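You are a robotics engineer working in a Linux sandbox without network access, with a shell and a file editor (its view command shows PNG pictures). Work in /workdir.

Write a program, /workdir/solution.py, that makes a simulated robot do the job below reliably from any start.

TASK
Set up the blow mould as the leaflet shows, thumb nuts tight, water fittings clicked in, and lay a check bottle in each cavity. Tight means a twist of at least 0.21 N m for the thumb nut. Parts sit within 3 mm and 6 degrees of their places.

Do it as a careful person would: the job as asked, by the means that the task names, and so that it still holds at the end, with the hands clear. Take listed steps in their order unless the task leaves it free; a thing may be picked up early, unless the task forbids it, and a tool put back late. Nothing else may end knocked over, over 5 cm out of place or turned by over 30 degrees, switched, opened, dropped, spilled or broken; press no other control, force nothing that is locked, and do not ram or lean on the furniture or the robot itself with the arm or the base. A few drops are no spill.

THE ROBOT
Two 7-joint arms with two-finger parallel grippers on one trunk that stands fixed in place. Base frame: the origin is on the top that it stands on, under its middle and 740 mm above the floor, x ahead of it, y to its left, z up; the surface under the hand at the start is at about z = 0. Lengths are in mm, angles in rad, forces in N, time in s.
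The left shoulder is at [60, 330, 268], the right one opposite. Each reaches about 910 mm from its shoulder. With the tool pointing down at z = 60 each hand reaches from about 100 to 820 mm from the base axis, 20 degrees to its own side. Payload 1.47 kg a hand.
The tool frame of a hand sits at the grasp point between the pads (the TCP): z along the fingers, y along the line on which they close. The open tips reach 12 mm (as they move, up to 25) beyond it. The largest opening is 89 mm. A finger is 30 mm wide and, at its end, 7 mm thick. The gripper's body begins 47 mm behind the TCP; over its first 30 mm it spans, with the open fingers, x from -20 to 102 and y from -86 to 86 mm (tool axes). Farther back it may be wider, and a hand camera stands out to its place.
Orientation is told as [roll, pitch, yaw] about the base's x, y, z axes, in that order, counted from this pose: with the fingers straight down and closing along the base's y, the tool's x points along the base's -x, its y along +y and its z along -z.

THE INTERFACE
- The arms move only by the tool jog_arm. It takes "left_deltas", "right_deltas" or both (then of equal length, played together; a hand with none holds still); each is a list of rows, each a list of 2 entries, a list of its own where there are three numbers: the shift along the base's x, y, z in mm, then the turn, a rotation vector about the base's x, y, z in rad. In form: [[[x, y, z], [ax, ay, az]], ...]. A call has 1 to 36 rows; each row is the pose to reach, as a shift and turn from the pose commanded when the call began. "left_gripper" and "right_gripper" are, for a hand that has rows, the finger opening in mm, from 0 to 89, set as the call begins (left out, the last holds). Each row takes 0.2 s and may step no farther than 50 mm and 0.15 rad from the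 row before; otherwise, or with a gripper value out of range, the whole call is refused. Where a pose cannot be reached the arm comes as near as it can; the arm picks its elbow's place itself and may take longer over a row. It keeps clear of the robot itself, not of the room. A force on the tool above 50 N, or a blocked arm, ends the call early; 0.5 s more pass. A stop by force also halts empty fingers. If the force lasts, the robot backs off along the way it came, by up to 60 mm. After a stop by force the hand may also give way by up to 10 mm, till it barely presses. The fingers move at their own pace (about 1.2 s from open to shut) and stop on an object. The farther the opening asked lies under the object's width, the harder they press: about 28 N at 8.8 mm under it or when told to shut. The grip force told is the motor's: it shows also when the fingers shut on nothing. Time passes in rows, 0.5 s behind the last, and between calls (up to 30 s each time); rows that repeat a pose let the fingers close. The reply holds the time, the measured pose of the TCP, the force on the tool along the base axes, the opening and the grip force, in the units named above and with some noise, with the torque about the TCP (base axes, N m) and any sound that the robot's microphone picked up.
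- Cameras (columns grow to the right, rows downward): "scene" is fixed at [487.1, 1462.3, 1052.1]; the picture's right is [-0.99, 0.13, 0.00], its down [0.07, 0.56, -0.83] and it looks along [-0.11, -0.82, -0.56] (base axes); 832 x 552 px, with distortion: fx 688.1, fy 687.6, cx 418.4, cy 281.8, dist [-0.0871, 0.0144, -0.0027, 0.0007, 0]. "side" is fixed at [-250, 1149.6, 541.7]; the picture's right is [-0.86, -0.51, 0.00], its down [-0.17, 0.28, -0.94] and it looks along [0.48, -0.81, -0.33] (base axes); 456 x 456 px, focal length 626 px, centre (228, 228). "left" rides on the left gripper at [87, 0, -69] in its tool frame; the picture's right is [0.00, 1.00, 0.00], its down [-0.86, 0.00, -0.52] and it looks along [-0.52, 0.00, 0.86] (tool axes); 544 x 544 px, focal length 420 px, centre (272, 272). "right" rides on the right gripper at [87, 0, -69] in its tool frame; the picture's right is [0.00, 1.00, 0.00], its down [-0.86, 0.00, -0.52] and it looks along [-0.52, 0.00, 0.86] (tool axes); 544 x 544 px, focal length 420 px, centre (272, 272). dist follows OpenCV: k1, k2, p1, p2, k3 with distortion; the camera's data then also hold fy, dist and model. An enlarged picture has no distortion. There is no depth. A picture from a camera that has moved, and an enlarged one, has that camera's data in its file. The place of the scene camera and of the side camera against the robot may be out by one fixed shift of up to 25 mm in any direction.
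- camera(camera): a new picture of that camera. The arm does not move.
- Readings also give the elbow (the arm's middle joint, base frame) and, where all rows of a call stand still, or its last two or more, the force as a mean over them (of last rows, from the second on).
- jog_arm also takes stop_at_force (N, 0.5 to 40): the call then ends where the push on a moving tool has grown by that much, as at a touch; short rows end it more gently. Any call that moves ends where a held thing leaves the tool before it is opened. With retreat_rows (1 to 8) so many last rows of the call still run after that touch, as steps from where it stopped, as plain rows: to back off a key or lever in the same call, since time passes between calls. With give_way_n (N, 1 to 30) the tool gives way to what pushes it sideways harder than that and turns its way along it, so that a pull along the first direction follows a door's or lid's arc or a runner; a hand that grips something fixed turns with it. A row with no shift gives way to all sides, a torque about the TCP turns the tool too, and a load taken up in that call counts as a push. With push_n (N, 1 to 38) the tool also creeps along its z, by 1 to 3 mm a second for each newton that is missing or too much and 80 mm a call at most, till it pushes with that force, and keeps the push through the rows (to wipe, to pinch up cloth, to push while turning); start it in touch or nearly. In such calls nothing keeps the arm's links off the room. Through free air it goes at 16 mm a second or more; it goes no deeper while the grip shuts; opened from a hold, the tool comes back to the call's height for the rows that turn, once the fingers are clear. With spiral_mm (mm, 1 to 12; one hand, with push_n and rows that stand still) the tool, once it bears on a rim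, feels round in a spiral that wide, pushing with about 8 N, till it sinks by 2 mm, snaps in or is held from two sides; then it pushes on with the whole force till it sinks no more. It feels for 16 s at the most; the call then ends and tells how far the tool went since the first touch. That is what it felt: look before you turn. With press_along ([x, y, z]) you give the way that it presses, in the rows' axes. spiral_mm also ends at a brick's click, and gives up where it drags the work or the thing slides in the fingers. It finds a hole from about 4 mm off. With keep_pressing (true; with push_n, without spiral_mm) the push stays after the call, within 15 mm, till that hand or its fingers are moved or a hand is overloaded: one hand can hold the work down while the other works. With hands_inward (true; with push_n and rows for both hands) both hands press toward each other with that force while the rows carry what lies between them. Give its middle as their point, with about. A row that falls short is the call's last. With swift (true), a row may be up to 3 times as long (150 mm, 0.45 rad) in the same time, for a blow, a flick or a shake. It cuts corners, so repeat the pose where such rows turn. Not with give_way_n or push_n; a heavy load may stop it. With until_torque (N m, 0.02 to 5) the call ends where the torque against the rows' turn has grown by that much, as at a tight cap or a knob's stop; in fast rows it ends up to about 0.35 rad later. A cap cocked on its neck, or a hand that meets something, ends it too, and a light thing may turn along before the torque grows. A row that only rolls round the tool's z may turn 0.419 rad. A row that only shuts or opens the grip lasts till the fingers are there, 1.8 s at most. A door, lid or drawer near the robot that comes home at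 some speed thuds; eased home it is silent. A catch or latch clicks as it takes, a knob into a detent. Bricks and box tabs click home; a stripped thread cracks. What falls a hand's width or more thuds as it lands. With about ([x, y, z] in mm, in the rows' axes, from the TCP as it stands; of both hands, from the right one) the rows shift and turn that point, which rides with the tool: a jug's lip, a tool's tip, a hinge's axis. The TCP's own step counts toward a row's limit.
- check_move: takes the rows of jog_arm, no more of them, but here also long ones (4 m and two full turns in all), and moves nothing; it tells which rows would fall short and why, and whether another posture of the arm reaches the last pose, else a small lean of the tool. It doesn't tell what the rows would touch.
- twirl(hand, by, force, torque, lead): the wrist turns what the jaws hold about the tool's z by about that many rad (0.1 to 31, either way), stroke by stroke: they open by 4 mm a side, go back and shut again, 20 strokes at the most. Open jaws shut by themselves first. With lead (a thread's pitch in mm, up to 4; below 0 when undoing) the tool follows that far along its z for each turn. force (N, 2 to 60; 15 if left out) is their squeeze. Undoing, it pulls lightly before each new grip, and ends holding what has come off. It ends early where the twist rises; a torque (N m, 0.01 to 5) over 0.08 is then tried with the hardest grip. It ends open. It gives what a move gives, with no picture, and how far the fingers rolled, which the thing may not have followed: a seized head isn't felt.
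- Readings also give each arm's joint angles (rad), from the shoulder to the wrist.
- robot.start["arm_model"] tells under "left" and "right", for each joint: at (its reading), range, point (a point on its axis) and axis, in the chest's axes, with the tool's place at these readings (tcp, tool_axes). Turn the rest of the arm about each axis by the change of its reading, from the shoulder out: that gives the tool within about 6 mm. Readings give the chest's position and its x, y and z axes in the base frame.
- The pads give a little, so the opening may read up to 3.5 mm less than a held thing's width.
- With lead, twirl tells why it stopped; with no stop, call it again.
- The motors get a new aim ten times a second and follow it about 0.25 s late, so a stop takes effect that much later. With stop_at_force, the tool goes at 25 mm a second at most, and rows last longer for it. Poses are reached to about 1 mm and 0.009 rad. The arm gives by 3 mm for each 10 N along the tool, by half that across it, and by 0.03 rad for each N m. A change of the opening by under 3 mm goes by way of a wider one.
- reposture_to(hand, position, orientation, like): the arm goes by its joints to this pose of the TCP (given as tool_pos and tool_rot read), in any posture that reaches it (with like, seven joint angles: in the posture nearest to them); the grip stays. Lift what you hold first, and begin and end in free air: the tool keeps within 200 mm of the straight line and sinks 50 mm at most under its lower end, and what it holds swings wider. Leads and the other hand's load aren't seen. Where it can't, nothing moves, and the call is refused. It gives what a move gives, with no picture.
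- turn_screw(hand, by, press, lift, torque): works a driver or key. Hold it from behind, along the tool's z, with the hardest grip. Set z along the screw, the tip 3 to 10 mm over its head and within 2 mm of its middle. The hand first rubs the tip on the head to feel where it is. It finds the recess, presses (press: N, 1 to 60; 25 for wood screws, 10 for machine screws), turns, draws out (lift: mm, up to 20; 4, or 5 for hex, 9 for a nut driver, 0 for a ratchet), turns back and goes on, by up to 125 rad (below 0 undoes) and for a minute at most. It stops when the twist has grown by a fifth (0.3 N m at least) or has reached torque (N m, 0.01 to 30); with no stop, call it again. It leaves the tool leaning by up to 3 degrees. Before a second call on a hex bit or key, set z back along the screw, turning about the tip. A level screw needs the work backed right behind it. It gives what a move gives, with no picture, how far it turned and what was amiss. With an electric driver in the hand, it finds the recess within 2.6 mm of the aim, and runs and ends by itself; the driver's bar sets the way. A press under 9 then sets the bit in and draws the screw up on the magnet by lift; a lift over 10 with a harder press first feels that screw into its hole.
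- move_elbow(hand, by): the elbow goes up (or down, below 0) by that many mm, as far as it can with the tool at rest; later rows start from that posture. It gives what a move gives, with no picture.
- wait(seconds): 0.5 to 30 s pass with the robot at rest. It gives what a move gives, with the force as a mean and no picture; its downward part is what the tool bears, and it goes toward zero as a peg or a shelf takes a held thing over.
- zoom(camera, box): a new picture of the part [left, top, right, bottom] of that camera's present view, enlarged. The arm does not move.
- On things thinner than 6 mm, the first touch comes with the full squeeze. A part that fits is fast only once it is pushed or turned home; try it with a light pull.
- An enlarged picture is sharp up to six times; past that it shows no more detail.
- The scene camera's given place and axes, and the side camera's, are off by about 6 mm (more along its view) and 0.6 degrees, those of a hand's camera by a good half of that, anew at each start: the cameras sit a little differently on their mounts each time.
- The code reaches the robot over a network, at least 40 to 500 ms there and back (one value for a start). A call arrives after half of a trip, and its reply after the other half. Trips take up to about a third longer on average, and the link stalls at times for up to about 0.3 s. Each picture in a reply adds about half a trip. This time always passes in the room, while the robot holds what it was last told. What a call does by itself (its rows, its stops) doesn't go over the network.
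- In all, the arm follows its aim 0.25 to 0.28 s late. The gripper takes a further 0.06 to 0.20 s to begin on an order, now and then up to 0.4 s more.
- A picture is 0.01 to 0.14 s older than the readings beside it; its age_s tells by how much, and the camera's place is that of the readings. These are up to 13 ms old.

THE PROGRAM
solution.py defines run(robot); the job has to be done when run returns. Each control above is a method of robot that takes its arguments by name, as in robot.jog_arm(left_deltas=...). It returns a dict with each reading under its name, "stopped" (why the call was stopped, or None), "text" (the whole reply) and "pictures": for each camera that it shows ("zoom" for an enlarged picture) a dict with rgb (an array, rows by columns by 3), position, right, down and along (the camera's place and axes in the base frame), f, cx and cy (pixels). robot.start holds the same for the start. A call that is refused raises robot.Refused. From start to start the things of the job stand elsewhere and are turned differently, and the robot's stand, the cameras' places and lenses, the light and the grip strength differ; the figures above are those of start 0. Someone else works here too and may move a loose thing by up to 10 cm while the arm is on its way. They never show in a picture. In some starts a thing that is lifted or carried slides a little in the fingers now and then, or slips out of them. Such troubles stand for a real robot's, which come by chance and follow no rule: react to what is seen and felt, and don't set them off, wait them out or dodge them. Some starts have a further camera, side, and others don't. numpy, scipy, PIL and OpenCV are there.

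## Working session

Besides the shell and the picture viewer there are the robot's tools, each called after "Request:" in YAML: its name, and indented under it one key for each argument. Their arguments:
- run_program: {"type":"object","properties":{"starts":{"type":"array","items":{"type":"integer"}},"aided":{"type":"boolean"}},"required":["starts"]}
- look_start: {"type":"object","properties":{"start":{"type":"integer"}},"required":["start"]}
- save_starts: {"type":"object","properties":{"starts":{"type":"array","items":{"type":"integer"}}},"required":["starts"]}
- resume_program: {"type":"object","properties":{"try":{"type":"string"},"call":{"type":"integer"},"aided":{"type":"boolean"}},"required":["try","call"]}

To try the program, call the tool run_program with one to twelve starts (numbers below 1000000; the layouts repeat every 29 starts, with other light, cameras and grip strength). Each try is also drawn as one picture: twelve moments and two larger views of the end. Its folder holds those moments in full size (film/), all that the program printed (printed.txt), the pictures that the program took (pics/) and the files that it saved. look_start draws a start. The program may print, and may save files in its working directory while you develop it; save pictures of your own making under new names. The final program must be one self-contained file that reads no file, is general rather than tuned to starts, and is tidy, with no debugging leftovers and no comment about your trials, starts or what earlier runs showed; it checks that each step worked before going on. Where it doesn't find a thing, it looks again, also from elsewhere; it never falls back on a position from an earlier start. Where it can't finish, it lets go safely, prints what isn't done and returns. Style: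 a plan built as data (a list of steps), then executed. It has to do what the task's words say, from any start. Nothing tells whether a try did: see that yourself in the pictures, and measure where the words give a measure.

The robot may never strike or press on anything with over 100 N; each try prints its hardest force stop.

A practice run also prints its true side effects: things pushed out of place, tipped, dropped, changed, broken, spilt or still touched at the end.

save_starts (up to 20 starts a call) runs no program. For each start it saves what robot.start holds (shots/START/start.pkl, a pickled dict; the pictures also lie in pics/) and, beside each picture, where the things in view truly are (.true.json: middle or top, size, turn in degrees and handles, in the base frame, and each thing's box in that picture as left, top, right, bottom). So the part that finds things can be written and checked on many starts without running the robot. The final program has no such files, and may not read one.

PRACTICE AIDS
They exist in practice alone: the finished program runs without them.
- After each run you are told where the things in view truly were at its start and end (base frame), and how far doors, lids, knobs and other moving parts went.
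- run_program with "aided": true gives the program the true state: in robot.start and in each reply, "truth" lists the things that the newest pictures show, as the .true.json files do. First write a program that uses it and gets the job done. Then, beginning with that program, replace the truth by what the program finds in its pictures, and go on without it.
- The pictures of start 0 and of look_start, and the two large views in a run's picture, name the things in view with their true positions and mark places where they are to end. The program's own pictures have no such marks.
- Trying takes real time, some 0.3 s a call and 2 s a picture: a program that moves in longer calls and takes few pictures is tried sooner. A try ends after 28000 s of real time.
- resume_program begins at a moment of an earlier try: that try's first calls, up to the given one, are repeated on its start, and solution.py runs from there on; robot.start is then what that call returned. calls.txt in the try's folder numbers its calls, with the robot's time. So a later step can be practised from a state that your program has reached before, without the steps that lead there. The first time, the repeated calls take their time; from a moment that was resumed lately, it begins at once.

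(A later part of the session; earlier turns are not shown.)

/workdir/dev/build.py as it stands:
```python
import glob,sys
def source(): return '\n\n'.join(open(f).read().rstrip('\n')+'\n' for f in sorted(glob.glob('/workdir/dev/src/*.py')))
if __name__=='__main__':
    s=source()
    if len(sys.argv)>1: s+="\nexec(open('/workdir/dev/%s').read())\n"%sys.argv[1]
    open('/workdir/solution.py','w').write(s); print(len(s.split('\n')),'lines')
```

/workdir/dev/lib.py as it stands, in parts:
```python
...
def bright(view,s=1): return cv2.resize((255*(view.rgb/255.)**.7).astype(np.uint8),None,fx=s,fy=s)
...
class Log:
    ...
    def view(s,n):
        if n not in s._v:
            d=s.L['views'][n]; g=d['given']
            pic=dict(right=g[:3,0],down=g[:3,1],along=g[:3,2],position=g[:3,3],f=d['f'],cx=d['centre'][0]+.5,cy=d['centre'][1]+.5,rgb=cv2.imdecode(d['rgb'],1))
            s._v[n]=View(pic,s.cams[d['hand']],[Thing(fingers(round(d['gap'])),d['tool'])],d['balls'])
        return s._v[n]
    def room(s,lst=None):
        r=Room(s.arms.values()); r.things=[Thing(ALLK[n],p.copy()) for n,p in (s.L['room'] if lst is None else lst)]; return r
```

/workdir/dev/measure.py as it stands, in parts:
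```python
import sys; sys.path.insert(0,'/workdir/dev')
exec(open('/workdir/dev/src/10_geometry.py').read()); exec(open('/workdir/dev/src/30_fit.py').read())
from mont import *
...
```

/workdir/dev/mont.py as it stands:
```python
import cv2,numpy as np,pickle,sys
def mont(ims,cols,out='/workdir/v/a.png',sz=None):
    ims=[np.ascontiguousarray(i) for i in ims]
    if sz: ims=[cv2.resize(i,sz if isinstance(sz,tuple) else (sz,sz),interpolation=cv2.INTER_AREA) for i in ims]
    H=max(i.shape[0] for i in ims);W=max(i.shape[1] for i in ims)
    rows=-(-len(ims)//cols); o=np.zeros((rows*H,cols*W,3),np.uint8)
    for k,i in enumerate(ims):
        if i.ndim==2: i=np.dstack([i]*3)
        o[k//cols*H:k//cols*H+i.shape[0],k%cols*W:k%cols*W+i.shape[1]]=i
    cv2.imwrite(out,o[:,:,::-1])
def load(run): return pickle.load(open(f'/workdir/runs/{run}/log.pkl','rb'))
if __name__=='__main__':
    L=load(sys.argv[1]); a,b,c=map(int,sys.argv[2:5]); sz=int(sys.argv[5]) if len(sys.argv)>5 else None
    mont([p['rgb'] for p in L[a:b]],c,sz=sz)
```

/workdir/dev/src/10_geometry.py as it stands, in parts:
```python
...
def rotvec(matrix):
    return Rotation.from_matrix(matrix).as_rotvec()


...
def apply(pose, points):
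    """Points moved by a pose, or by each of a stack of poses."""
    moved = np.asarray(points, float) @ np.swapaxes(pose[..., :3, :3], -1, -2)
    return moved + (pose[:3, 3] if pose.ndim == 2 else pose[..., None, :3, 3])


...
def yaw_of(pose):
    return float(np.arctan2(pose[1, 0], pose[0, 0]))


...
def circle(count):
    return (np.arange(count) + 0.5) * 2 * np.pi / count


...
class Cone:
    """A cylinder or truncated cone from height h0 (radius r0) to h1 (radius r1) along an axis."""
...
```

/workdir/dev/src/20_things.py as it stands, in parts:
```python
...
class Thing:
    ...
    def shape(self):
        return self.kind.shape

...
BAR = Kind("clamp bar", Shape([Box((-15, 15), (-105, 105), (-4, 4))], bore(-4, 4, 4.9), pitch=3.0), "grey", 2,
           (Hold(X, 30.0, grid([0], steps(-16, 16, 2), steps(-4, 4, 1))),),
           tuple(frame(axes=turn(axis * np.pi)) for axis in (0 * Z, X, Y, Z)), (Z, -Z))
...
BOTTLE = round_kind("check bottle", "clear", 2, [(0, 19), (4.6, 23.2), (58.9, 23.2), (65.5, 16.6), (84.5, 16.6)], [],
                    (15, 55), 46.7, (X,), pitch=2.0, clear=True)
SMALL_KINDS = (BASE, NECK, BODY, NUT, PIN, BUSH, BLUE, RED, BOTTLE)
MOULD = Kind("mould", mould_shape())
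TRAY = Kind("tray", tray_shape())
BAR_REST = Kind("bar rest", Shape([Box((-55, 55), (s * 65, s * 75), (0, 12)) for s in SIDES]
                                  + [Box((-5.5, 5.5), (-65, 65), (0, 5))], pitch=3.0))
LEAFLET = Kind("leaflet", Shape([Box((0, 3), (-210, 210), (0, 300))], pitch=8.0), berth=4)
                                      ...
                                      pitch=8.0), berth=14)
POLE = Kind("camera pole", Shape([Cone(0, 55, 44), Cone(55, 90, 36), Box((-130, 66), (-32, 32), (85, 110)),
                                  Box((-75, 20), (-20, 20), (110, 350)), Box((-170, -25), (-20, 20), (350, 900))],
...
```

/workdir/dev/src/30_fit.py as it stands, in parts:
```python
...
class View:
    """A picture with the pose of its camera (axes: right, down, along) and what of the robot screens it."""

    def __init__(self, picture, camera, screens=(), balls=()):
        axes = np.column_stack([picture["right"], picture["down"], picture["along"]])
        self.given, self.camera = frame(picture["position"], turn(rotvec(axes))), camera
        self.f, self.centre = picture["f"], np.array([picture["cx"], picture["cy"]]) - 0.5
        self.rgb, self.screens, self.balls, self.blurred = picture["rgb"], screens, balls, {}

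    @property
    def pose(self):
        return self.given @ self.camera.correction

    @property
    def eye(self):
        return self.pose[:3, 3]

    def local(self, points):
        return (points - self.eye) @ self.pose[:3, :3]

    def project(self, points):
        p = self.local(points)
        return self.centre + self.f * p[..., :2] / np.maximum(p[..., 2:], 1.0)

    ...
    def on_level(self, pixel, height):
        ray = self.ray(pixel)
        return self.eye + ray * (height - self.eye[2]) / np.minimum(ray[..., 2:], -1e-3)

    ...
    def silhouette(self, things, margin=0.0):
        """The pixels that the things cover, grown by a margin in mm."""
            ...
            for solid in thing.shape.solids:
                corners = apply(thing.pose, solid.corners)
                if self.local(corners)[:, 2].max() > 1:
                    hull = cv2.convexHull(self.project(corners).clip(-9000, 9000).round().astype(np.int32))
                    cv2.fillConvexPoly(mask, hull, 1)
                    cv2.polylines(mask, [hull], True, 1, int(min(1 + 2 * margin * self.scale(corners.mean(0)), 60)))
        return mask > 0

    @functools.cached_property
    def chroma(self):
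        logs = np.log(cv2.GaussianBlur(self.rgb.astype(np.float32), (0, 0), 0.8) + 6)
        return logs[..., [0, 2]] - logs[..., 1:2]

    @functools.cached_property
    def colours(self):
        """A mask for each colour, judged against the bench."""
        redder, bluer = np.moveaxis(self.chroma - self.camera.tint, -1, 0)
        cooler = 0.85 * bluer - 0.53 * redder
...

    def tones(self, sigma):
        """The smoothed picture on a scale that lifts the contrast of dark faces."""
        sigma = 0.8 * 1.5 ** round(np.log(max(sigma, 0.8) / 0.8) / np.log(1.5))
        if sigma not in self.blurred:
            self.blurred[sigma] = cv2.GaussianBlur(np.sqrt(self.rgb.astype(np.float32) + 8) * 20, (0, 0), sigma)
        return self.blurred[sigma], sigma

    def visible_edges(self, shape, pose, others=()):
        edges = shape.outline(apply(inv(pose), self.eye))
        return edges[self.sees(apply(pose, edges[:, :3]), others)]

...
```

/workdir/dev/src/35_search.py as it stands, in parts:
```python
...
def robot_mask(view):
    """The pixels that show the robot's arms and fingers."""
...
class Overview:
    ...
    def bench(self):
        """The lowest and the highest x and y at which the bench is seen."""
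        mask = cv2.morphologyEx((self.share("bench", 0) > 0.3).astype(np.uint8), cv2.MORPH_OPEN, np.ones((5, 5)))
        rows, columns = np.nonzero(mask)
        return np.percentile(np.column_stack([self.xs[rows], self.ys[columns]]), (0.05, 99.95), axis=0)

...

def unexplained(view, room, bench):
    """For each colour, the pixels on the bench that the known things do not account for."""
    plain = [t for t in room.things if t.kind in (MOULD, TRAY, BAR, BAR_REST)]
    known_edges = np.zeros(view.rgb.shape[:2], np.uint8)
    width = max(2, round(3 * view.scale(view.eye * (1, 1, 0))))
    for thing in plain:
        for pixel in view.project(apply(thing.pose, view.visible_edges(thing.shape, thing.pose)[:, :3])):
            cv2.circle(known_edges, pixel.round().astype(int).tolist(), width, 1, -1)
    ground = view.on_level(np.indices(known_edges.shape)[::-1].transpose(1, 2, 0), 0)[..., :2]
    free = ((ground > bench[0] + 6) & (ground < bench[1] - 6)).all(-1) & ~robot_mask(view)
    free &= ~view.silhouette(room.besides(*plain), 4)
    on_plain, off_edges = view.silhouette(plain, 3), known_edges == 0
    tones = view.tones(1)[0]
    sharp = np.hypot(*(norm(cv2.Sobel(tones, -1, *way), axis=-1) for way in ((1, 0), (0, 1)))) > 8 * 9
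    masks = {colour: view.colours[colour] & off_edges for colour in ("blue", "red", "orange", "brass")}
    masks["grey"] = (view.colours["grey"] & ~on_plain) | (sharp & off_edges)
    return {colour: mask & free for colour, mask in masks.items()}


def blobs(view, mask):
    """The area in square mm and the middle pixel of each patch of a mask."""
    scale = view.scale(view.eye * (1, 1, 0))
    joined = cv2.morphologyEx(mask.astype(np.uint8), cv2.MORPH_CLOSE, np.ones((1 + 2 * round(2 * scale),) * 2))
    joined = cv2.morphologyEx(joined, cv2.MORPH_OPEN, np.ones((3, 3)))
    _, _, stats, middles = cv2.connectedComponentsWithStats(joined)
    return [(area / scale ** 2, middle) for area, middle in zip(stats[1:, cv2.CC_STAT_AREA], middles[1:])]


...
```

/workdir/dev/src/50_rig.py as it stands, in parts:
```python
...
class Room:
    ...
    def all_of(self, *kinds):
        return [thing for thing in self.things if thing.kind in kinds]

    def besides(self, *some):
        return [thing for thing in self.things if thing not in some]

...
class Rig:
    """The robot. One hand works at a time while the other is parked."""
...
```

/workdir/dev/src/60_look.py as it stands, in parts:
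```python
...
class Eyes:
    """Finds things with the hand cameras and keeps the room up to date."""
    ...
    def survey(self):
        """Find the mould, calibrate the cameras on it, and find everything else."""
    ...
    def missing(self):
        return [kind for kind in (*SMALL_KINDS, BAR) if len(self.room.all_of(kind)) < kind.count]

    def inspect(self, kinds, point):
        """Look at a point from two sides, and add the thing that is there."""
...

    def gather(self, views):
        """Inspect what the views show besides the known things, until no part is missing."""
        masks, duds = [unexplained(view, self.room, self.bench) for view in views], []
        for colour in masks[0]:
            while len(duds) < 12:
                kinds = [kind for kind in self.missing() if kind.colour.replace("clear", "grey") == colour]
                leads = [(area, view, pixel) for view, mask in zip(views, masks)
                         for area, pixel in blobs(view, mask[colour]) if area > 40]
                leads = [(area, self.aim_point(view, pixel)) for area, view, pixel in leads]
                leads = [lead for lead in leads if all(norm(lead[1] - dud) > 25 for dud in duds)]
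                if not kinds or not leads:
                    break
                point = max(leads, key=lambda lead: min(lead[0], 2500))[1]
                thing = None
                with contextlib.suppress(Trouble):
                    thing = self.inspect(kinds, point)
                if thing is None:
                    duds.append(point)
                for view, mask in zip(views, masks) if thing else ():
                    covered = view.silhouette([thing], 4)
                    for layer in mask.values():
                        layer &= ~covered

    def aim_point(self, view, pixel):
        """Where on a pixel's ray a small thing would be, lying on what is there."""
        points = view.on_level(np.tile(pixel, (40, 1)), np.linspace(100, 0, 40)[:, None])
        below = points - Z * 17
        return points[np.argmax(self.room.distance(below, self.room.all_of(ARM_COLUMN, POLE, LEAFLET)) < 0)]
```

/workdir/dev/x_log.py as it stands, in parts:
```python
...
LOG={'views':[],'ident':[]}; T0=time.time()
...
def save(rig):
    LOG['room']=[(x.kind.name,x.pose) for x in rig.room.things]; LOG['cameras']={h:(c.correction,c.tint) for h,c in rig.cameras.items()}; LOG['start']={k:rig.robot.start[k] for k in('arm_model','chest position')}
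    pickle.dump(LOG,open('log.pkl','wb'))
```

Request:
run_program:
  starts: [3,4,5,7,14,19]
  aided: true

```text
start 3: the program ran to its end; ended at 241 s after 126 calls; force stops 0; side effects: none; picture: runs/020_start3/film.png
truly, at the start (base frame, mm): base insert middle [150.0, 115.0, 19.0], turned -55.0 degrees; base insert middle [192.0, 10.0, 19.0], turned 74.0 degrees; body insert middle [103.0, -231.0, 19.0], turned -77.0 degrees; body insert middle [382.0, 66.0, 19.0], turned -13.0 degrees; neck insert middle [55.0, -93.0, 19.0], turned 175.0 degrees; neck insert middle [406.0, 167.0, 19.0], turned 158.0 degrees; clamp bar middle [447.0, -236.0, 16.0], turned -90.0 degrees; guide pin middle [493.0, -382.0, 28.0], turned 77.0 degrees; guide bush middle [368.0, -439.0, 10.0], turned 167.0 degrees; check bottle middle [383.0, -528.0, 42.0], turned -94.0 degrees; clamp bar middle [511.0, -235.0, 16.0], turned -90.0 degrees; guide pin middle [448.0, -385.0, 28.0], turned -44.0 degrees; guide bush middle [296.0, -760.0, 18.0], turned -126.0 degrees; check bottle middle [377.0, -608.0, 42.0], turned -94.0 degrees; thumb nut middle [329.0, -691.0, 7.0], turned 126.0 degrees; blue water fitting middle [49.0, -547.0, 18.0], turned -78.0 degrees
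truly, at the end (base frame, mm): base insert middle [150.0, 115.0, 19.0], turned -55.0 degrees; base insert middle [192.0, 10.0, 19.0], turned 74.0 degrees; body insert middle [103.0, -231.0, 19.0], turned -77.0 degrees; body insert middle [382.0, 66.0, 19.0], turned -13.0 degrees; neck insert middle [55.0, -93.0, 19.0], turned 175.0 degrees; neck insert middle [406.0, 167.0, 19.0], turned 158.0 degrees; clamp bar middle [447.0, -236.0, 16.0], turned -90.0 degrees; guide pin middle [493.0, -382.0, 28.0], turned 77.0 degrees; guide bush middle [368.0, -439.0, 10.0], turned 167.0 degrees; check bottle middle [383.0, -528.0, 42.0], turned -94.0 degrees; clamp bar middle [511.0, -235.0, 16.0], turned -90.0 degrees; guide pin middle [448.0, -385.0, 28.0], turned -44.0 degrees; guide bush middle [296.0, -760.0, 18.0], turned -126.0 degrees; check bottle middle [377.0, -608.0, 42.0], turned -94.0 degrees; thumb nut middle [329.0, -691.0, 7.0], turned 126.0 degrees; blue water fitting middle [49.0, -547.0, 18.0], turned -78.0 degrees
in'] [384.  64.  15.] -> body insert [382.5  65.5  19.6] tilt 0 merit 0.88 0.9s
  identify#13 ['neck', 'pin'] [408. 166.  15.] -> neck insert [407.1 166.6  19.4] tilt 0 merit 0.80 0.6s
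  identify#14 ['pin'] [302. -88.  23.] -> None 1.8s
  identify#15 ['pin'] [ 291. -325.   56.] -> None 1.3s
  identify#16 ['pin'] [ 305. -408.   23.] -> None 1.6s
  identify#17 ['pin'] [ 452. -388.   15.] -> guide pin [ 448.3 -385.2   27.5] tilt 0 merit 0.71 0.3s
  identify#18 ['pin'] [ 498. -383.   15.] -> guide pin [ 493.7 -381.9   27.5] tilt 0 merit 0.73 0.3s
left [-3.73 -2.34  1.07] [-4.03  0.3   6.  ] [ 0.12 -0.21] [ 305.71 -250.85] 0.8
right [ 0.74 -0.68  6.92] [ 3.25  0.01 -0.02] [ 0.19 -0.25] [ 305.48 -250.12] 0.2
[('mould', [305.6, -250.5, -0.0], 0.001), ('leaflet', [565.8, -251.7, 0.0], -0.001), ('tray', [308.0, -561.7, 0.0], -0.079), ('clamp bar', [446.4, -235.7, 16.0], 0.005), ('clamp bar', [510.8, -235.4, 16.0], 0.005), ('bar rest', [478.5, -235.9, 0.0], 0.004)]





























































































































































































































































































































































































































































































































































































































































































































































































































































































































































































































































































































































































































































































































































































































































































































































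missing [] views 51 real 936

start 4: the simulator could not run this start; take another

start 5: the simulator could not run this start; take another

start 7: the program ran to its end; ended at 355 s after 159 calls; force stops 0; side effects: none; picture: runs/020_start7/film.png
truly, at the start (base frame, mm): base insert middle [130.0, -40.0, 19.0], turned -136.0 degrees; base insert middle [514.0, 267.0, 19.0], turned 30.0 degrees; body insert middle [53.0, 146.0, 19.0], turned -171.0 degrees; body insert middle [474.0, 176.0, 19.0], turned -52.0 degrees; neck insert middle [381.0, 96.0, 19.0], turned -148.0 degrees; neck insert middle [242.0, 180.0, 19.0], turned 179.0 degrees; clamp bar middle [450.0, -79.0, 16.0], turned -94.0 degrees; guide pin middle [456.0, -290.0, 28.0], turned 124.0 degrees; guide bush middle [504.0, -280.0, 18.0], turned -37.0 degrees; check bottle middle [383.0, -421.0, 42.0], turned -90.0 degrees; clamp bar middle [514.0, -84.0, 16.0], turned -94.0 degrees; guide pin middle [4.0, -411.0, 28.0], turned 167.0 degrees; guide bush middle [494.0, -380.0, 18.0], turned 161.0 degrees; check bottle middle [383.0, -501.0, 42.0], turned -90.0 degrees; thumb nut middle [249.0, -612.0, 7.0], turned 147.0 degrees; blue water fitting middle [246.0, -338.0, 14.0], turned 9.0 degrees
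truly, at the end (base frame, mm): base insert middle [130.0, -40.0, 19.0], turned -136.0 degrees; base insert middle [514.0, 267.0, 19.0], turned 30.0 degrees; body insert middle [53.0, 146.0, 19.0], turned -171.0 degrees; body insert middle [474.0, 176.0, 19.0], turned -52.0 degrees; neck insert middle [381.0, 96.0, 19.0], turned -148.0 degrees; neck insert middle [242.0, 180.0, 19.0], turned 179.0 degrees; clamp bar middle [450.0, -79.0, 16.0], turned -94.0 degrees; guide pin middle [456.0, -290.0, 28.0], turned 124.0 degrees; guide bush middle [504.0, -280.0, 18.0], turned -37.0 degrees; check bottle middle [383.0, -421.0, 42.0], turned -90.0 degrees; clamp bar middle [514.0, -84.0, 16.0], turned -94.0 degrees; guide pin middle [4.0, -411.0, 28.0], turned 167.0 degrees; guide bush middle [494.0, -380.0, 18.0], turned 161.0 degrees; check bottle middle [383.0, -501.0, 42.0], turned -90.0 degrees; thumb nut middle [249.0, -612.0, 7.0], turned 147.0 degrees; blue water fitting middle [246.0, -338.0, 14.0], turned 9.0 degrees
tify#16 ['pin'] [ 302. -302.   23.] -> None 1.6s
  identify#17 ['pin'] [ 231. -503.   33.] -> None 1.1s
  identify#18 ['pin'] [ 291. -203.   56.] -> None 1.1s
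  identify#19 ['pin'] [ 210. -188.   56.] -> None 1.4s
  identify#20 ['pin'] [ 195. -470.   33.] -> None 1.1s
  identify#21 ['pin'] [276.  19.  15.] -> None 1.4s
  identify#22 ['pin'] [ 343. -356.   18.] -> None 1.3s
  identify#23 ['pin'] [ 295. -236.   56.] -> None 1.2s
  identify#24 ['pin'] [ 319. -356.   33.] -> None 1.2s
  identify#25 ['pin'] [ 209. -148.   56.] -> None 1.4s
left [-4.31  1.38 -4.41] [-4.31  4.3  -0.31] [ 0.15 -0.27] [ 305.91 -150.85] -0.6
right [ 1.16  2.38 -4.29] [ 3.89 -7.23 -1.03] [ 0.17 -0.31] [ 306.12 -149.96] -0.2
[('mould', [306.0, -150.4, 0.0], -0.0), ('leaflet', [566.4, -148.9, 0.0], -0.0), ('tray', [310.8, -460.1, 0.0], -0.0), ('clamp bar', [450.5, -79.4, 16.0], -0.076), ('clamp bar', [514.6, -84.4, 16.0], -0.076), ('bar rest', [482.3, -81.9, 0.0], -0.075)]





























































































































































































































































































































































































































































































































































































































































































































































































































































































































































































































































































































































































































































































































































































































































































































































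missing ['guide pin'] views 65 real 1039

start 14: the simulator could not run this start; take another

start 19: the program ran to its end; ended at 217 s after 125 calls; force stops 0; side effects: none; picture: runs/020_start19/film.png
truly, at the start (base frame, mm): base insert middle [296.0, 86.0, 19.0], turned -128.0 degrees; base insert middle [306.0, 300.0, 19.0], turned 139.0 degrees; body insert middle [368.0, 178.0, 19.0], turned 151.0 degrees; body insert middle [124.0, 112.0, 19.0], turned -152.0 degrees; neck insert middle [119.0, 17.0, 19.0], turned -67.0 degrees; neck insert middle [492.0, 238.0, 19.0], turned -49.0 degrees; clamp bar middle [453.0, -90.0, 16.0], turned -90.0 degrees; guide pin middle [66.0, -238.0, 28.0], turned -126.0 degrees; guide bush middle [475.0, -261.0, 18.0], turned 35.0 degrees; check bottle middle [383.0, -421.0, 42.0], turned -90.0 degrees; clamp bar middle [517.0, -90.0, 16.0], turned -90.0 degrees; guide pin middle [66.0, -455.0, 28.0], turned 158.0 degrees; guide bush middle [164.0, -213.0, 18.0], turned -40.0 degrees; check bottle middle [383.0, -501.0, 42.0], turned -90.0 degrees; thumb nut middle [458.0, -345.0, 7.0], turned 138.0 degrees; blue water fitting middle [248.0, -612.0, 18.0], turned -114.0 degrees
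truly, at the end (base frame, mm): base insert middle [296.0, 86.0, 19.0], turned -128.0 degrees; base insert middle [306.0, 300.0, 19.0], turned 139.0 degrees; body insert middle [368.0, 178.0, 19.0], turned 151.0 degrees; body insert middle [124.0, 112.0, 19.0], turned -152.0 degrees; neck insert middle [119.0, 17.0, 19.0], turned -67.0 degrees; neck insert middle [492.0, 238.0, 19.0], turned -49.0 degrees; clamp bar middle [453.0, -90.0, 16.0], turned -90.0 degrees; guide pin middle [66.0, -238.0, 28.0], turned -126.0 degrees; guide bush middle [475.0, -261.0, 18.0], turned 35.0 degrees; check bottle middle [383.0, -421.0, 42.0], turned -90.0 degrees; clamp bar middle [517.0, -90.0, 16.0], turned -90.0 degrees; guide pin middle [66.0, -455.0, 28.0], turned 158.0 degrees; guide bush middle [164.0, -213.0, 18.0], turned -40.0 degrees; check bottle middle [383.0, -501.0, 42.0], turned -90.0 degrees; thumb nut middle [458.0, -345.0, 7.0], turned 138.0 degrees; blue water fitting middle [248.0, -612.0, 18.0], turned -114.0 degrees
.9  19.7] tilt 0 merit 0.86 0.8s
  identify#12 ['neck', 'body', 'pin'] [371. 177.  15.] -> body insert [369.1 178.2  19.6] tilt 0 merit 0.92 0.7s
  identify#13 ['neck', 'pin'] [491. 234.  15.] -> neck insert [492.3 238.3  19. ] tilt 0 merit 0.81 0.6s
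  identify#14 ['pin'] [303.   6.  23.] -> None 1.9s
  identify#15 ['pin'] [299. -88.  56.] -> None 1.3s
  identify#16 ['pin'] [  65. -238.   15.] -> guide pin [  67.3 -237.5   28.2] tilt 0 merit 0.75 0.4s
  identify#17 ['pin'] [  66. -452.   15.] -> guide pin [  66.9 -455.    28.8] tilt 0 merit 0.76 0.3s
left [ 0.54 -1.03  5.94] [-5.08 -0.16 -1.83] [ 0.13 -0.24] [ 306.03 -150.37] -0.0
right [-1.33 -2.52 -1.49] [-4.53  3.53 -3.72] [ 0.16 -0.25] [ 305.76 -149.62] -0.1
[('mould', [305.9, -150.0, 0.0], -0.0), ('leaflet', [566.2, -149.8, 0.0], 0.001), ('tray', [310.8, -459.8, -0.0], 0.0), ('clamp bar', [453.3, -89.8, 16.0], 0.001), ('clamp bar', [517.6, -89.8, 16.0], 0.004), ('bar rest', [485.4, -90.2, 0.0], 0.0)]





























































































































































































































































































































































































































































































































































































































































































































































































































































































































































































































































































































































































































































































































































































































































































































































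missing [] views 49 real 901
```

```bash
cd /workdir; ls runs | tail -8; ls -la runs/020_start4 runs/020_start3 | head -40; free -m; dmesg 2>/dev/null | tail -5; cat runs/020_start4/printed.txt | head -30; cat /sys/fs/cgroup/memory.events /sys/fs/cgroup/memory.peak 2>/dev/null
```

```text
018_start0
019_start0
020_start14
020_start19
020_start3
020_start4
020_start5
020_start7
runs/020_start3:
total 17264
drwxr-xr-x  4 agent agent     4096 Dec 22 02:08 .
drwxr-xr-x 53 agent agent     4096 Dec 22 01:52 ..
-rw-r--r--  1 agent agent     2593 Jan  1  1970 calls.txt
drwxr-xr-x  2 agent agent     4096 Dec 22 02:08 film
-rw-r--r--  1 agent agent  1445010 Jan  1  1970 film.png
-rw-r--r--  1 agent agent 16141633 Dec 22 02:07 log.pkl
drwxr-xr-x  2 agent agent     4096 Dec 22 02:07 pics
-rw-r--r--  1 agent agent     3816 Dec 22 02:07 printed.txt
-rw-r--r--  1 agent agent    64702 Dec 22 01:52 solution.py

runs/020_start4:
total 84
drwxr-xr-x  4 agent agent  4096 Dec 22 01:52 .
drwxr-xr-x 53 agent agent  4096 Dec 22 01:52 ..
drwxr-xr-x  2 agent agent  4096 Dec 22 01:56 .link
drwxr-xr-x  2 agent agent  4096 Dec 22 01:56 pics
-rw-r--r--  1 agent agent  1147 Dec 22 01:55 printed.txt
-rw-r--r--  1 agent agent 64702 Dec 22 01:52 solution.py
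               total        used        free      shared  buff/cache   available
Mem:            3984         350        3550          13         304        3634
Swap:              0           0           0
  identify#0 ['bottle'] [ 388. -350.   42.] -> check bottle [ 387.2 -351.4   42.3] tilt 0 merit 0.75 0.5s
  identify#1 ['bottle'] [ 386. -270.   42.] -> check bottle [ 386.5 -270.3   42.1] tilt 0 merit 0.78 0.4s
  identify#2 ['blue'] [ 209. -495.   15.] -> blue water fitting [ 212.4 -488.5   18.5] tilt 0 merit 0.90 0.2s
  identify#3 ['red'] [453. -92.  15.] -> red water fitting [447.8 -93.3  18. ] tilt 0 merit 0.86 0.3s
  identify#4 ['base'] [136.  56.  15.] -> base insert [136.3  55.9  19.8] tilt 0 merit 0.81 0.5s
  identify#5 ['base'] [471. 234.  15.] -> base insert [469.5 235.8  19. ] tilt 0 merit 0.83 0.4s
  identify#6 ['nut', 'bush'] [ 477. -238.   15.] -> thumb nut [ 479.2 -239.4    7.4] tilt 1 merit 0.87 0.3s
  identify#7 ['nut', 'bush'] [ 180. -288.   15.] -> thumb nut [ 181.5 -289.9   10.2] tilt 33 merit 0.86 4.3s
  identify#8 ['bush'] [139. -98.  15.] -> guide bush [141.9 -92.4  17.5] tilt 0 merit 0.78 0.3s
  identify#9 ['bush'] [ 246. -186.   15.] -> guide bush [ 247.  -188.5   11.7] tilt 70 merit 0.76 1.5s
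  identify#10 ['neck', 'body', 'pin'] [247. 245.  15.] -> body insert [248.3 244.8  19.5] tilt 0 merit 0.90 0.9s
```

```bash
cd /workdir && python3 - <<'E'
p='dev/src/30_fit.py'; s=open(p).read()
s=s.replace("self.rgb, self.screens, self.balls, self.blurred = picture[\"rgb\"], screens, balls, {}","self.rgb, self.screens, self.balls = picture[\"rgb\"], screens, balls")
s=s.replace("    @functools.cached_property\n    def chroma","    @property\n    def chroma")
s=s.replace("    @functools.cached_property\n    def colours","    @property\n    @functools.lru_cache(12)\n    def colours")
old=s[s.index("    def tones("):s.index("    def visible_edges")]
new='''    @functools.lru_cache(10)
    def blurred(self, sigma):
        return cv2.GaussianBlur(np.sqrt(self.rgb.astype(np.float32) + 8) * 20, (0, 0), sigma)

    def tones(self, sigma):
        """The picture smoothed by about sigma, on a scale that lifts the contrast of dark faces, and that sigma."""
        sigma = 0.8 * 1.5 ** round(np.log(max(sigma, 0.8) / 0.8) / np.log(1.5))
        return self.blurred(sigma), sigma

'''
s=s.replace(old,new); open(p,'w').write(s)
E
cat runs/020_start3/calls.txt | head -20; cat runs/020_start7/printed.txt | head -30; python3 -c "
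import numpy; numpy.show_config()" | grep -i -A3 blas | head; env | grep -i -E 'thread|omp'; du -sh runs; df -h /workdir | tail -1
```

```text
1 3.0 s reposture_to
2 5.3 s reposture_to
3 7.1 s reposture_to
4 8.8 s reposture_to
5 9.0 s camera
6 11.5 s reposture_to
7 13.9 s reposture_to
8 17.1 s reposture_to
9 19.5 s reposture_to
10 19.7 s camera
11 22.8 s reposture_to
12 23.0 s camera
13 25.4 s reposture_to
14 25.6 s camera
15 28.9 s reposture_to
16 31.3 s reposture_to
17 33.9 s reposture_to
18 36.4 s reposture_to
19 36.6 s camera
20 44.0 s reposture_to
  identify#0 ['bottle'] [ 384. -500.   42.] -> check bottle [ 384.2 -500.5   42.1] tilt 0 merit 0.80 0.4s
  identify#1 ['bottle'] [ 384. -420.   42.] -> check bottle [ 384.1 -420.5   42.1] tilt 0 merit 0.82 0.4s
  identify#2 ['blue'] [ 247. -343.   15.] -> blue water fitting [ 247.4 -337.1   13.8] tilt 50 merit 0.75 1.9s
  identify#3 ['red'] [  93. -420.   15.] -> red water fitting [  98.2 -412.6   18. ] tilt 0 merit 0.78 0.2s
  identify#4 ['base'] [131. -42.  15.] -> base insert [131.6 -39.5  19.5] tilt 0 merit 0.78 0.5s
  identify#5 ['base'] [515. 268.  15.] -> base insert [514.7 267.5  19. ] tilt 0 merit 0.80 0.5s
  identify#6 ['nut', 'bush'] [ 252. -610.   15.] -> thumb nut [ 250.3 -612.2    7.5] tilt 3 merit 0.81 0.3s
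  identify#7 ['nut', 'bush'] [ 499. -385.   15.] -> guide bush [ 495.7 -380.    18. ] tilt 0 merit 0.79 0.3s
  identify#8 ['nut', 'bush'] [ 509. -284.   15.] -> guide bush [ 504.8 -280.5   17.9] tilt 0 merit 0.80 0.3s
  identify#9 ['nut'] [ 449. -197.   15.] -> thumb nut [ 449.7 -194.2   13.3] tilt 52 merit 0.87 1.4s
  identify#10 ['neck', 'body', 'pin'] [ 49. 145.  15.] -> body insert [ 54.5 145.7  19. ] tilt 0 merit 0.77 1.1s
  identify#11 ['neck', 'body', 'pin'] [247. 165.  15.] -> neck insert [243.5 180.2  19. ] tilt 0 merit 0.80 0.8s
  identify#12 ['neck', 'body', 'pin'] [304.   3.  23.] -> None 8.4s
  identify#13 ['neck', 'body', 'pin'] [303. -96.  56.] -> None 7.1s
  identify#14 ['neck', 'body', 'pin'] [382.  97.  15.] -> neck insert [382.   96.   19.7] tilt 0 merit 0.78 0.8s
  identify#15 ['body', 'pin'] [477. 173.  15.] -> body insert [475.4 175.9  19.5] tilt 0 merit 0.88 0.5s
  identify#16 ['pin'] [ 302. -302.   23.] -> None 1.6s
  identify#17 ['pin'] [ 231. -503.   33.] -> None 1.1s
  identify#18 ['pin'] [ 291. -203.   56.] -> None 1.1s
  identify#19 ['pin'] [ 210. -188.   56.] -> None 1.4s
  identify#20 ['pin'] [ 195. -470.   33.] -> None 1.1s
  identify#21 ['pin'] [276.  19.  15.] -> None 1.4s
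  identify#22 ['pin'] [ 343. -356.   18.] -> None 1.3s
  identify#23 ['pin'] [ 295. -236.   56.] -> None 1.2s
  identify#24 ['pin'] [ 319. -356.   33.] -> None 1.2s
  identify#25 ['pin'] [ 209. -148.   56.] -> None 1.4s
left [-4.31  1.38 -4.41] [-4.31  4.3  -0.31] [ 0.15 -0.27] [ 305.91 -150.85] -0.6
right [ 1.16  2.38 -4.29] [ 3.89 -7.23 -1.03] [ 0.17 -0.31] [ 306.12 -149.96] -0.2
[('mould', [306.0, -150.4, 0.0], -0.0), ('leaflet', [566.4, -148.9, 0.0], -0.0), ('tray', [310.8, -460.1, 0.0], -0.0), ('clamp bar', [450.5, -79.4, 16.0], -0.076), ('clamp bar', [514.6, -84.4, 16.0], -0.076), ('bar rest', [482.3, -81.9, 0.0], -0.075)]

    "blas": {
      "name": "scipy-openblas",
      "found": true,
      "version": "0.3.30",
      "detection method": "pkgconfig",
      "openblas configuration": "OpenBLAS 0.3.30  USE64BITINT DYNAMIC_ARCH NO_AFFINITY Haswell MAX_THREADS=64",
      "pc file directory": "/project/.openblas"
    },
854M	runs
/dev/vda        252G  2.4G   79G   3% /
numpy/__config__.py:155: UserWarning: Install `pyyaml` for better output
  warnings.warn("Install `pyyaml` for better output", stacklevel=1)
```

```bash
cd /workdir && cat > dev/t_unex.py <<'E'
exec(open('/workdir/dev/lib.py').read())
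g=Log(sys.argv[1]); room=g.room(); bench=g.L['bench']; print(bench)
if len(sys.argv)>2: room.things=[t for t in room.things if t.kind not in SMALL_KINDS or t.kind is BOTTLE]
ims=[]
for i in range(1,7):
    v=g.view(i); m=unexplained(v,room,bench); im=bright(v)
    for c,col in dict(grey=(255,0,255),blue=(0,255,255),red=(0,255,0),orange=(0,255,0),brass=(0,0,255)).items(): im[m[c]]=col
    ims.append(im)
mont(ims,3)
E
python3 dev/t_unex.py 020_start7
```

```text
[[ -57. -798.]
 [ 669.  498.]]
```

View /workdir/v/a.png

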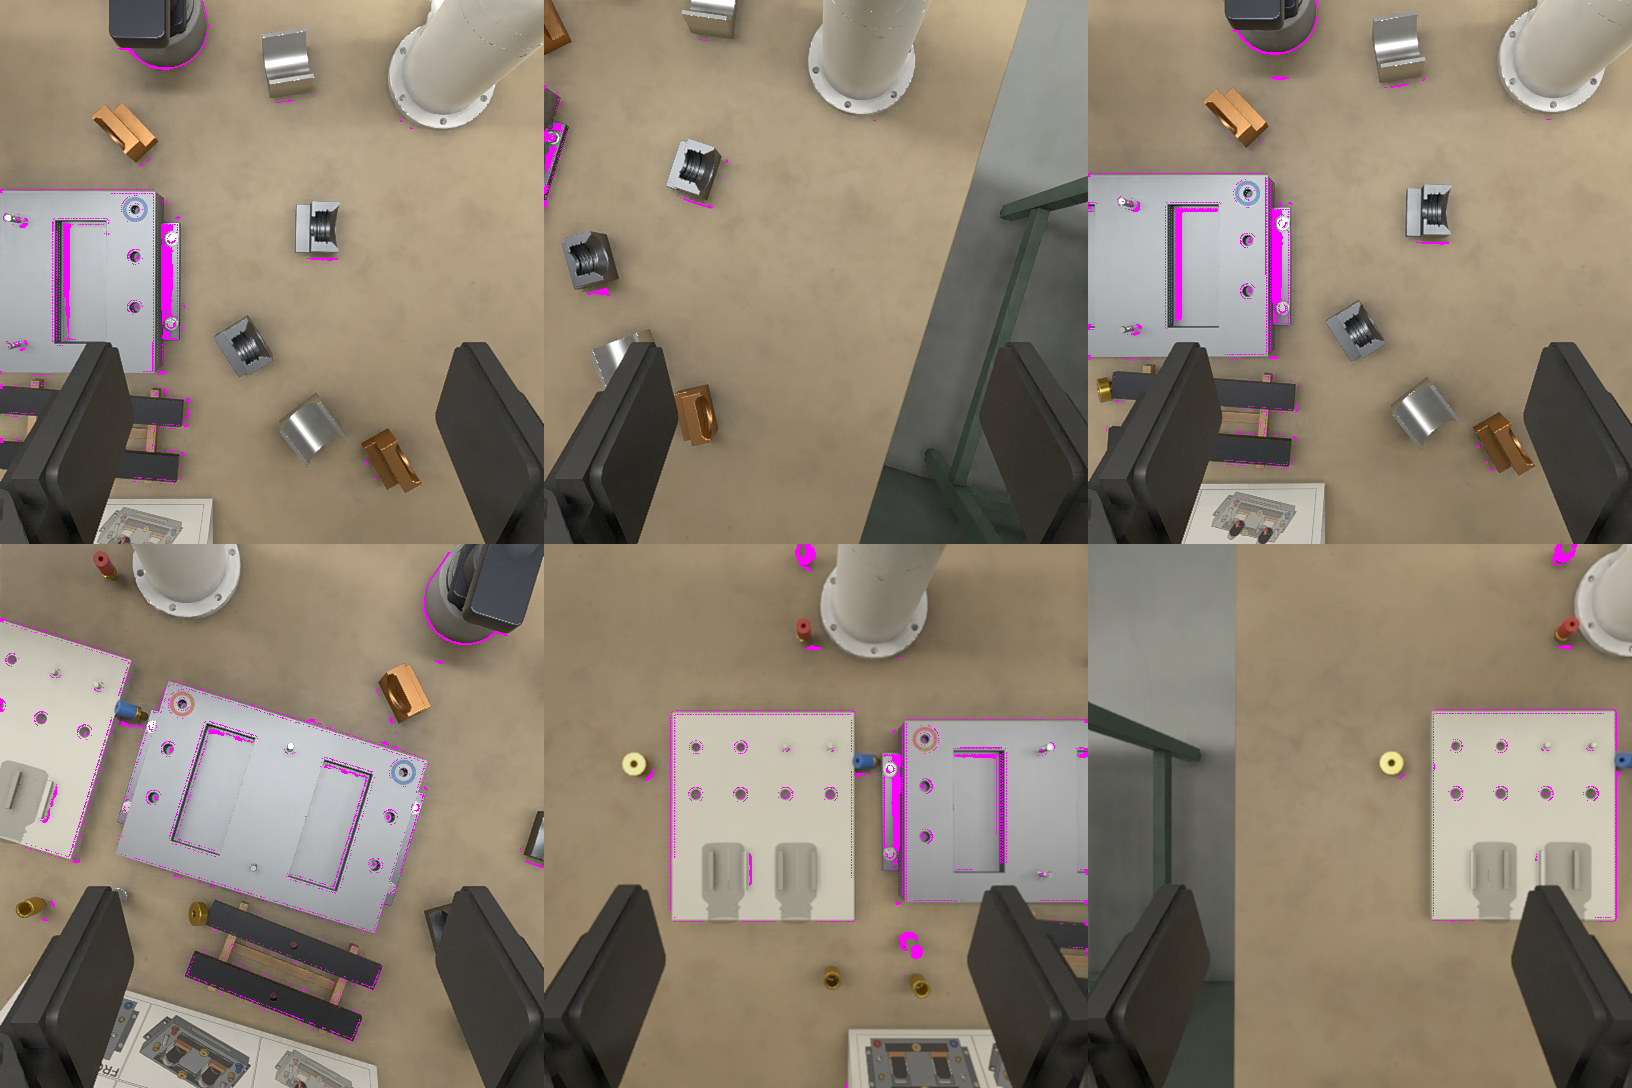

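```bash
cd /workdir && python3 - <<'E'
p='dev/src/35_search.py'; s=open(p).read()
old=s[s.index("def unexplained("):s.index("def blobs(")]
new='''def unexplained(view, room, bench):
    """For each colour, and for sharp edges, the pixels on the bench that the known things do not account for."""
    plain = room.all_of(MOULD, TRAY, BAR, BAR_REST)
    known_edges, scale = np.zeros(view.rgb.shape[:2], np.uint8), view.scale(view.eye * (1, 1, 0))
    for thing in plain:
        for pixel in view.project(apply(thing.pose, view.visible_edges(thing.shape, thing.pose)[:, :3])):
            cv2.circle(known_edges, pixel.round().astype(int).tolist(), 1, 1, -1)
    to_edge = cv2.distanceTransform(1 - known_edges, cv2.DIST_L2, 3) / scale
    ground = view.on_level(np.indices(known_edges.shape)[::-1].transpose(1, 2, 0), 0)[..., :2]
    free = ((ground > bench[0] + 6) & (ground < bench[1] - 6)).all(-1) & ~robot_mask(view)
    free &= ~view.silhouette(room.besides(*plain), 4)
    tones = view.tones(1)[0]
    slope = np.hypot(*(norm(cv2.Sobel(tones, -1, *way), axis=-1) for way in ((1, 0), (0, 1)))) / 8
    masks = {colour: view.colours[colour] & (to_edge > 2) for colour in ("blue", "red", "orange", "brass")}
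    masks["grey"] = view.colours["grey"] & ~view.silhouette(plain, 3)
    masks["sharp"] = (slope > 20) & (to_edge > 3)
    return {cue: mask & free for cue, mask in masks.items()}


'''
s=s.replace(old,new); open(p,'w').write(s)
p='dev/src/20_things.py'; s=open(p).read()
s=s.replace("Cone(0, 55, 44)","Cone(0, 55, 49)"); open(p,'w').write(s)
p='dev/src/60_look.py'; s=open(p).read()
old=s[s.index("    def gather("):s.index("    def aim_point(")]
new='''    def gather(self, views):
        """Inspect what the views show besides the known things, until no part is missing."""
        masks = [unexplained(view, self.room, self.bench) for view in views]
        for cue in masks[0]:
            duds = []
            while len(duds) < 5:
                kinds = [kind for kind in self.missing() if cue in (kind.colour.replace("clear", "grey"), "sharp")]
                leads = [(area, self.aim_point(view, pixel)) for view, mask in zip(views, masks)
                         for area, pixel in blobs(view, mask[cue]) if kinds and area > 30]
                leads = [lead for lead in leads if all(norm(lead[1] - dud) > 20 for dud in duds)]
                if not leads:
                    break
                point, thing = max(leads, key=lambda lead: lead[0])[1], None
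                with contextlib.suppress(Trouble):
                    thing = self.inspect(kinds, point)
                if thing is None:
                    duds.append(point)
                    continue
                for view, mask in zip(views, masks):
                    covered = view.silhouette([thing], 5)
                    for layer in mask.values():
                        layer &= ~covered

'''
s=s.replace(old,new); open(p,'w').write(s)
E
sed -i 's/dict(grey=(255,0,255),/dict(grey=(255,0,255),sharp=(255,255,0),/' dev/t_unex.py
cat >> dev/t_unex.py <<'E'
for i in range(7):
    v=g.view(i); m=unexplained(v,room,bench)
    for c in m: 
        b=[(int(a),v.on_level(p,15)[:2].round().tolist()) for a,p in blobs(v,m[c]) if a>20]
        if b: print(i,c,b)
E
python3 dev/t_unex.py 020_start7; cat > dev/x_survey.py <<'E'
exec(open('/workdir/dev/x_log.py').read())
import resource
def run(robot):
    rig=Rig(robot); eyes=Eyes(rig)
    try: eyes.survey()
    except Trouble as e: print('TROUBLE',e)
    finally: LOG['bench']=eyes.bench; save(rig)
    for h,c in rig.cameras.items(): print(h,c.correction[:3,3],rotvec(c.correction[:3,:3])*1000,c.tint,eyes.mould_for.get(h,np.eye(4))[:2,3],'%.1f'%(1000*yaw_of(eyes.mould_for.get(h,np.eye(4)))))
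    print([(t.kind.name,t.pose[:3,3].round(1).tolist(),round(yaw_of(t.pose),3)) for t in rig.room.all_of(MOULD,TRAY,LEAFLET,BAR,BAR_REST)])
    print(' '*1500); print('missing',[k.name for k in eyes.missing()],'views',len(LOG['views']),'real %.0f cpu %.0f mem %d'%(time.time()-T0,time.process_time(),resource.getrusage(0).ru_maxrss/1000))
E
python3 dev/build.py x_survey.py
```

```text
[[ -57. -798.]
 [ 669.  498.]]
0 grey [(96, [455.0, -284.0])]
1 sharp [(47, [244.0, 3.0]), (207, [292.0, 2.0])]
2 sharp [(66, [258.0, 8.0]), (25, [316.0, 24.0])]
3 sharp [(31, [245.0, 2.0]), (308, [303.0, 2.0])]
4 grey [(21, [195.0, -135.0])]
5 grey [(283, [5.0, -410.0]), (189, [452.0, -291.0]), (137, [468.0, -281.0])]
5 sharp [(33, [13.0, -410.0]), (26, [235.0, -83.0]), (34, [245.0, -302.0]), (82, [276.0, -302.0]), (55, [465.0, -281.0])]
6 grey [(34, [-3.0, -400.0]), (190, [8.0, -412.0])]
1323 lines
```

Request:
run_program:
  starts: [4,18]
  aided: true

```text
start 4: the program ran to its end; ended at 223 s after 115 calls; force stops 0; side effects: none; picture: runs/021_start4/film.png
truly, at the start (base frame, mm): base insert middle [135.0, 55.0, 19.0], turned 53.0 degrees; base insert middle [468.0, 235.0, 19.0], turned -9.0 degrees; body insert middle [247.0, 244.0, 19.0], turned 161.0 degrees; body insert middle [509.0, 394.0, 19.0], turned -167.0 degrees; neck insert middle [386.0, 253.0, 19.0], turned 105.0 degrees; neck insert middle [340.0, 363.0, 19.0], turned -66.0 degrees; clamp bar middle [453.0, 60.0, 16.0], turned -90.0 degrees; guide pin middle [352.0, -179.0, 16.0], turned -117.0 degrees; guide bush middle [141.0, -93.0, 18.0], turned -38.0 degrees; check bottle middle [385.0, -271.0, 42.0], turned -89.0 degrees; clamp bar middle [517.0, 60.0, 16.0], turned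 -90.0 degrees; guide pin middle [496.0, -74.0, 28.0], turned 115.0 degrees; guide bush middle [246.0, -190.0, 11.0], turned -7.0 degrees; check bottle middle [386.0, -351.0, 42.0], turned -89.0 degrees; thumb nut middle [180.0, -291.0, 10.0], turned 71.0 degrees; blue water fitting middle [211.0, -489.0, 18.0], turned -99.0 degrees
truly, at the end (base frame, mm): base insert middle [135.0, 55.0, 19.0], turned 53.0 degrees; base insert middle [468.0, 235.0, 19.0], turned -9.0 degrees; body insert middle [247.0, 244.0, 19.0], turned 161.0 degrees; body insert middle [509.0, 394.0, 19.0], turned -167.0 degrees; neck insert middle [386.0, 253.0, 19.0], turned 105.0 degrees; neck insert middle [340.0, 363.0, 19.0], turned -66.0 degrees; clamp bar middle [453.0, 60.0, 16.0], turned -90.0 degrees; guide pin middle [352.0, -179.0, 16.0], turned -117.0 degrees; guide bush middle [141.0, -93.0, 18.0], turned -38.0 degrees; check bottle middle [385.0, -271.0, 42.0], turned -89.0 degrees; clamp bar middle [517.0, 60.0, 16.0], turned -90.0 degrees; guide pin middle [496.0, -74.0, 28.0], turned 115.0 degrees; guide bush middle [246.0, -190.0, 11.0], turned -7.0 degrees; check bottle middle [386.0, -351.0, 42.0], turned -89.0 degrees; thumb nut middle [180.0, -291.0, 10.0], turned 71.0 degrees; blue water fitting middle [211.0, -489.0, 18.0], turned -99.0 degrees
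245.1  19. ] tilt 0 merit 0.88 0.9s
  identify#11 ['neck', 'body', 'pin'] [519. 393.  15.] -> body insert [510.5 394.   20.1] tilt 0 merit 0.90 0.7s
  identify#12 ['neck', 'pin'] [343. 358.  15.] -> neck insert [341.1 362.4  19. ] tilt 0 merit 0.80 0.5s
  identify#13 ['neck', 'pin'] [387. 252.  15.] -> neck insert [387.7 252.6  19. ] tilt 0 merit 0.81 0.6s
  identify#14 ['pin'] [ 353. -185.   15.] -> guide pin [ 355.6 -179.9   19.7] tilt 63 merit 0.62 1.8s
  identify#15 ['pin'] [493. -74.  15.] -> guide pin [497.6 -74.6  27.5] tilt 0 merit 0.72 0.3s
left [-1.16 -2.37 -5.9 ] [-0.12  6.38 -2.05] [ 0.11 -0.21] [306.32  -0.92] -0.2
right [ 1.37 -0.85  2.4 ] [-0.44 -7.42  3.11] [ 0.12 -0.21] [306.11   0.44] 0.8
[('mould', [306.2, -0.2, 0.0], 0.0), ('leaflet', [566.8, -0.3, 0.0], 0.0), ('tray', [314.2, -311.6, 0.0], 0.016), ('clamp bar', [453.6, 59.6, 16.0], -0.0), ('clamp bar', [518.1, 59.2, 16.0], 0.0), ('bar rest', [485.9, 59.1, 0.0], -0.001)]
                                                                                                                                                                                                                                                                                                                                                                                                                                                                                                                                                                                                                                                                                                                                                                                                                                                                                                                                                                                                                                                                                                                                                                                                                                                                                                                                                                                                                                                                                                     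                                                       
missing [] views 45 real 301 cpu 25 mem 247

start 18: the program ran to its end; ended at 244 s after 135 calls; force stops 0; side effects: none; picture: runs/021_start18/film.png
truly, at the start (base frame, mm): base insert middle [287.0, 480.0, 19.0], turned -24.0 degrees; base insert middle [402.0, 469.0, 19.0], turned 80.0 degrees; body insert middle [73.0, 467.0, 19.0], turned 74.0 degrees; body insert middle [167.0, 645.0, 19.0], turned 16.0 degrees; neck insert middle [394.0, 695.0, 19.0], turned 174.0 degrees; neck insert middle [415.0, 595.0, 19.0], turned 13.0 degrees; clamp bar middle [450.0, 313.0, 16.0], turned -90.0 degrees; guide pin middle [386.0, 72.0, 9.0], turned -166.0 degrees; guide bush middle [532.0, -49.0, 18.0], turned 58.0 degrees; check bottle middle [372.0, -22.0, 42.0], turned -89.0 degrees; clamp bar middle [514.0, 313.0, 16.0], turned -90.0 degrees; guide pin middle [413.0, -234.0, 28.0], turned -29.0 degrees; guide bush middle [367.0, -246.0, 18.0], turned -57.0 degrees; check bottle middle [374.0, -102.0, 42.0], turned -89.0 degrees; thumb nut middle [218.0, -224.0, 7.0], turned 50.0 degrees; blue water fitting middle [478.0, 135.0, 18.0], turned -149.0 degrees
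truly, at the end (base frame, mm): base insert middle [287.0, 480.0, 19.0], turned -24.0 degrees; base insert middle [402.0, 469.0, 19.0], turned 80.0 degrees; body insert middle [73.0, 467.0, 19.0], turned 74.0 degrees; body insert middle [167.0, 645.0, 19.0], turned 16.0 degrees; neck insert middle [394.0, 695.0, 19.0], turned 174.0 degrees; neck insert middle [415.0, 595.0, 19.0], turned 13.0 degrees; clamp bar middle [450.0, 313.0, 16.0], turned -90.0 degrees; guide pin middle [386.0, 72.0, 9.0], turned -166.0 degrees; guide bush middle [532.0, -49.0, 18.0], turned 58.0 degrees; check bottle middle [372.0, -22.0, 42.0], turned -89.0 degrees; clamp bar middle [514.0, 313.0, 16.0], turned -90.0 degrees; guide pin middle [413.0, -234.0, 28.0], turned -29.0 degrees; guide bush middle [367.0, -246.0, 18.0], turned -57.0 degrees; check bottle middle [374.0, -102.0, 42.0], turned -89.0 degrees; thumb nut middle [218.0, -224.0, 7.0], turned 50.0 degrees; blue water fitting middle [478.0, 135.0, 18.0], turned -149.0 degrees
7. 695.  15.] -> neck insert [393.7 695.5  19. ] tilt 0 merit 0.67 0.5s
  identify#14 ['pin'] [385.  72.  15.] -> None 1.9s
  identify#15 ['pin'] [ 414. -235.   15.] -> guide pin [ 413.  -233.5   28.2] tilt 0 merit 0.75 0.2s
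  identify#16 ['pin'] [591.  37.  15.] -> None 1.0s
  identify#17 ['pin'] [384.  73.  15.] -> None 1.4s
  identify#18 ['pin'] [292.  97.  23.] -> None 1.7s
  identify#19 ['pin'] [286. 407.  23.] -> None 1.5s
  identify#20 ['pin'] [245.  97.  23.] -> None 1.3s
  identify#21 ['pin'] [241. 220.  56.] -> None 1.2s
left [-2.09  2.18  1.52] [1.56 2.47 4.86] [ 0.13 -0.28] [304.91 250.58] 0.3
right [-0.22 -3.63 -0.48] [ 0.9  -5.11  6.58] [ 0.25 -0.34] [304.41 250.03] -4.3
[('mould', [304.7, 250.3, 0.0], -0.002), ('leaflet', [565.4, 252.0, 0.0], 0.001), ('tray', [299.8, -62.9, 0.0], 0.025), ('clamp bar', [513.4, 313.5, 16.0], -0.003), ('clamp bar', [449.2, 313.7, 16.0], -0.0), ('bar rest', [481.3, 313.5, 0.0], 0.001)]
                                                                                                                                                                                                                                                                                                                                                                                                                                                                                                                                                                                                                                                                                                                                                                                                                                                                                                                                                                                                                                                                                                                                                                                                                                                                                                                                                                                                                                                                                                                                                            
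missing ['guide pin'] views 57 real 323 cpu 30 mem 255
```

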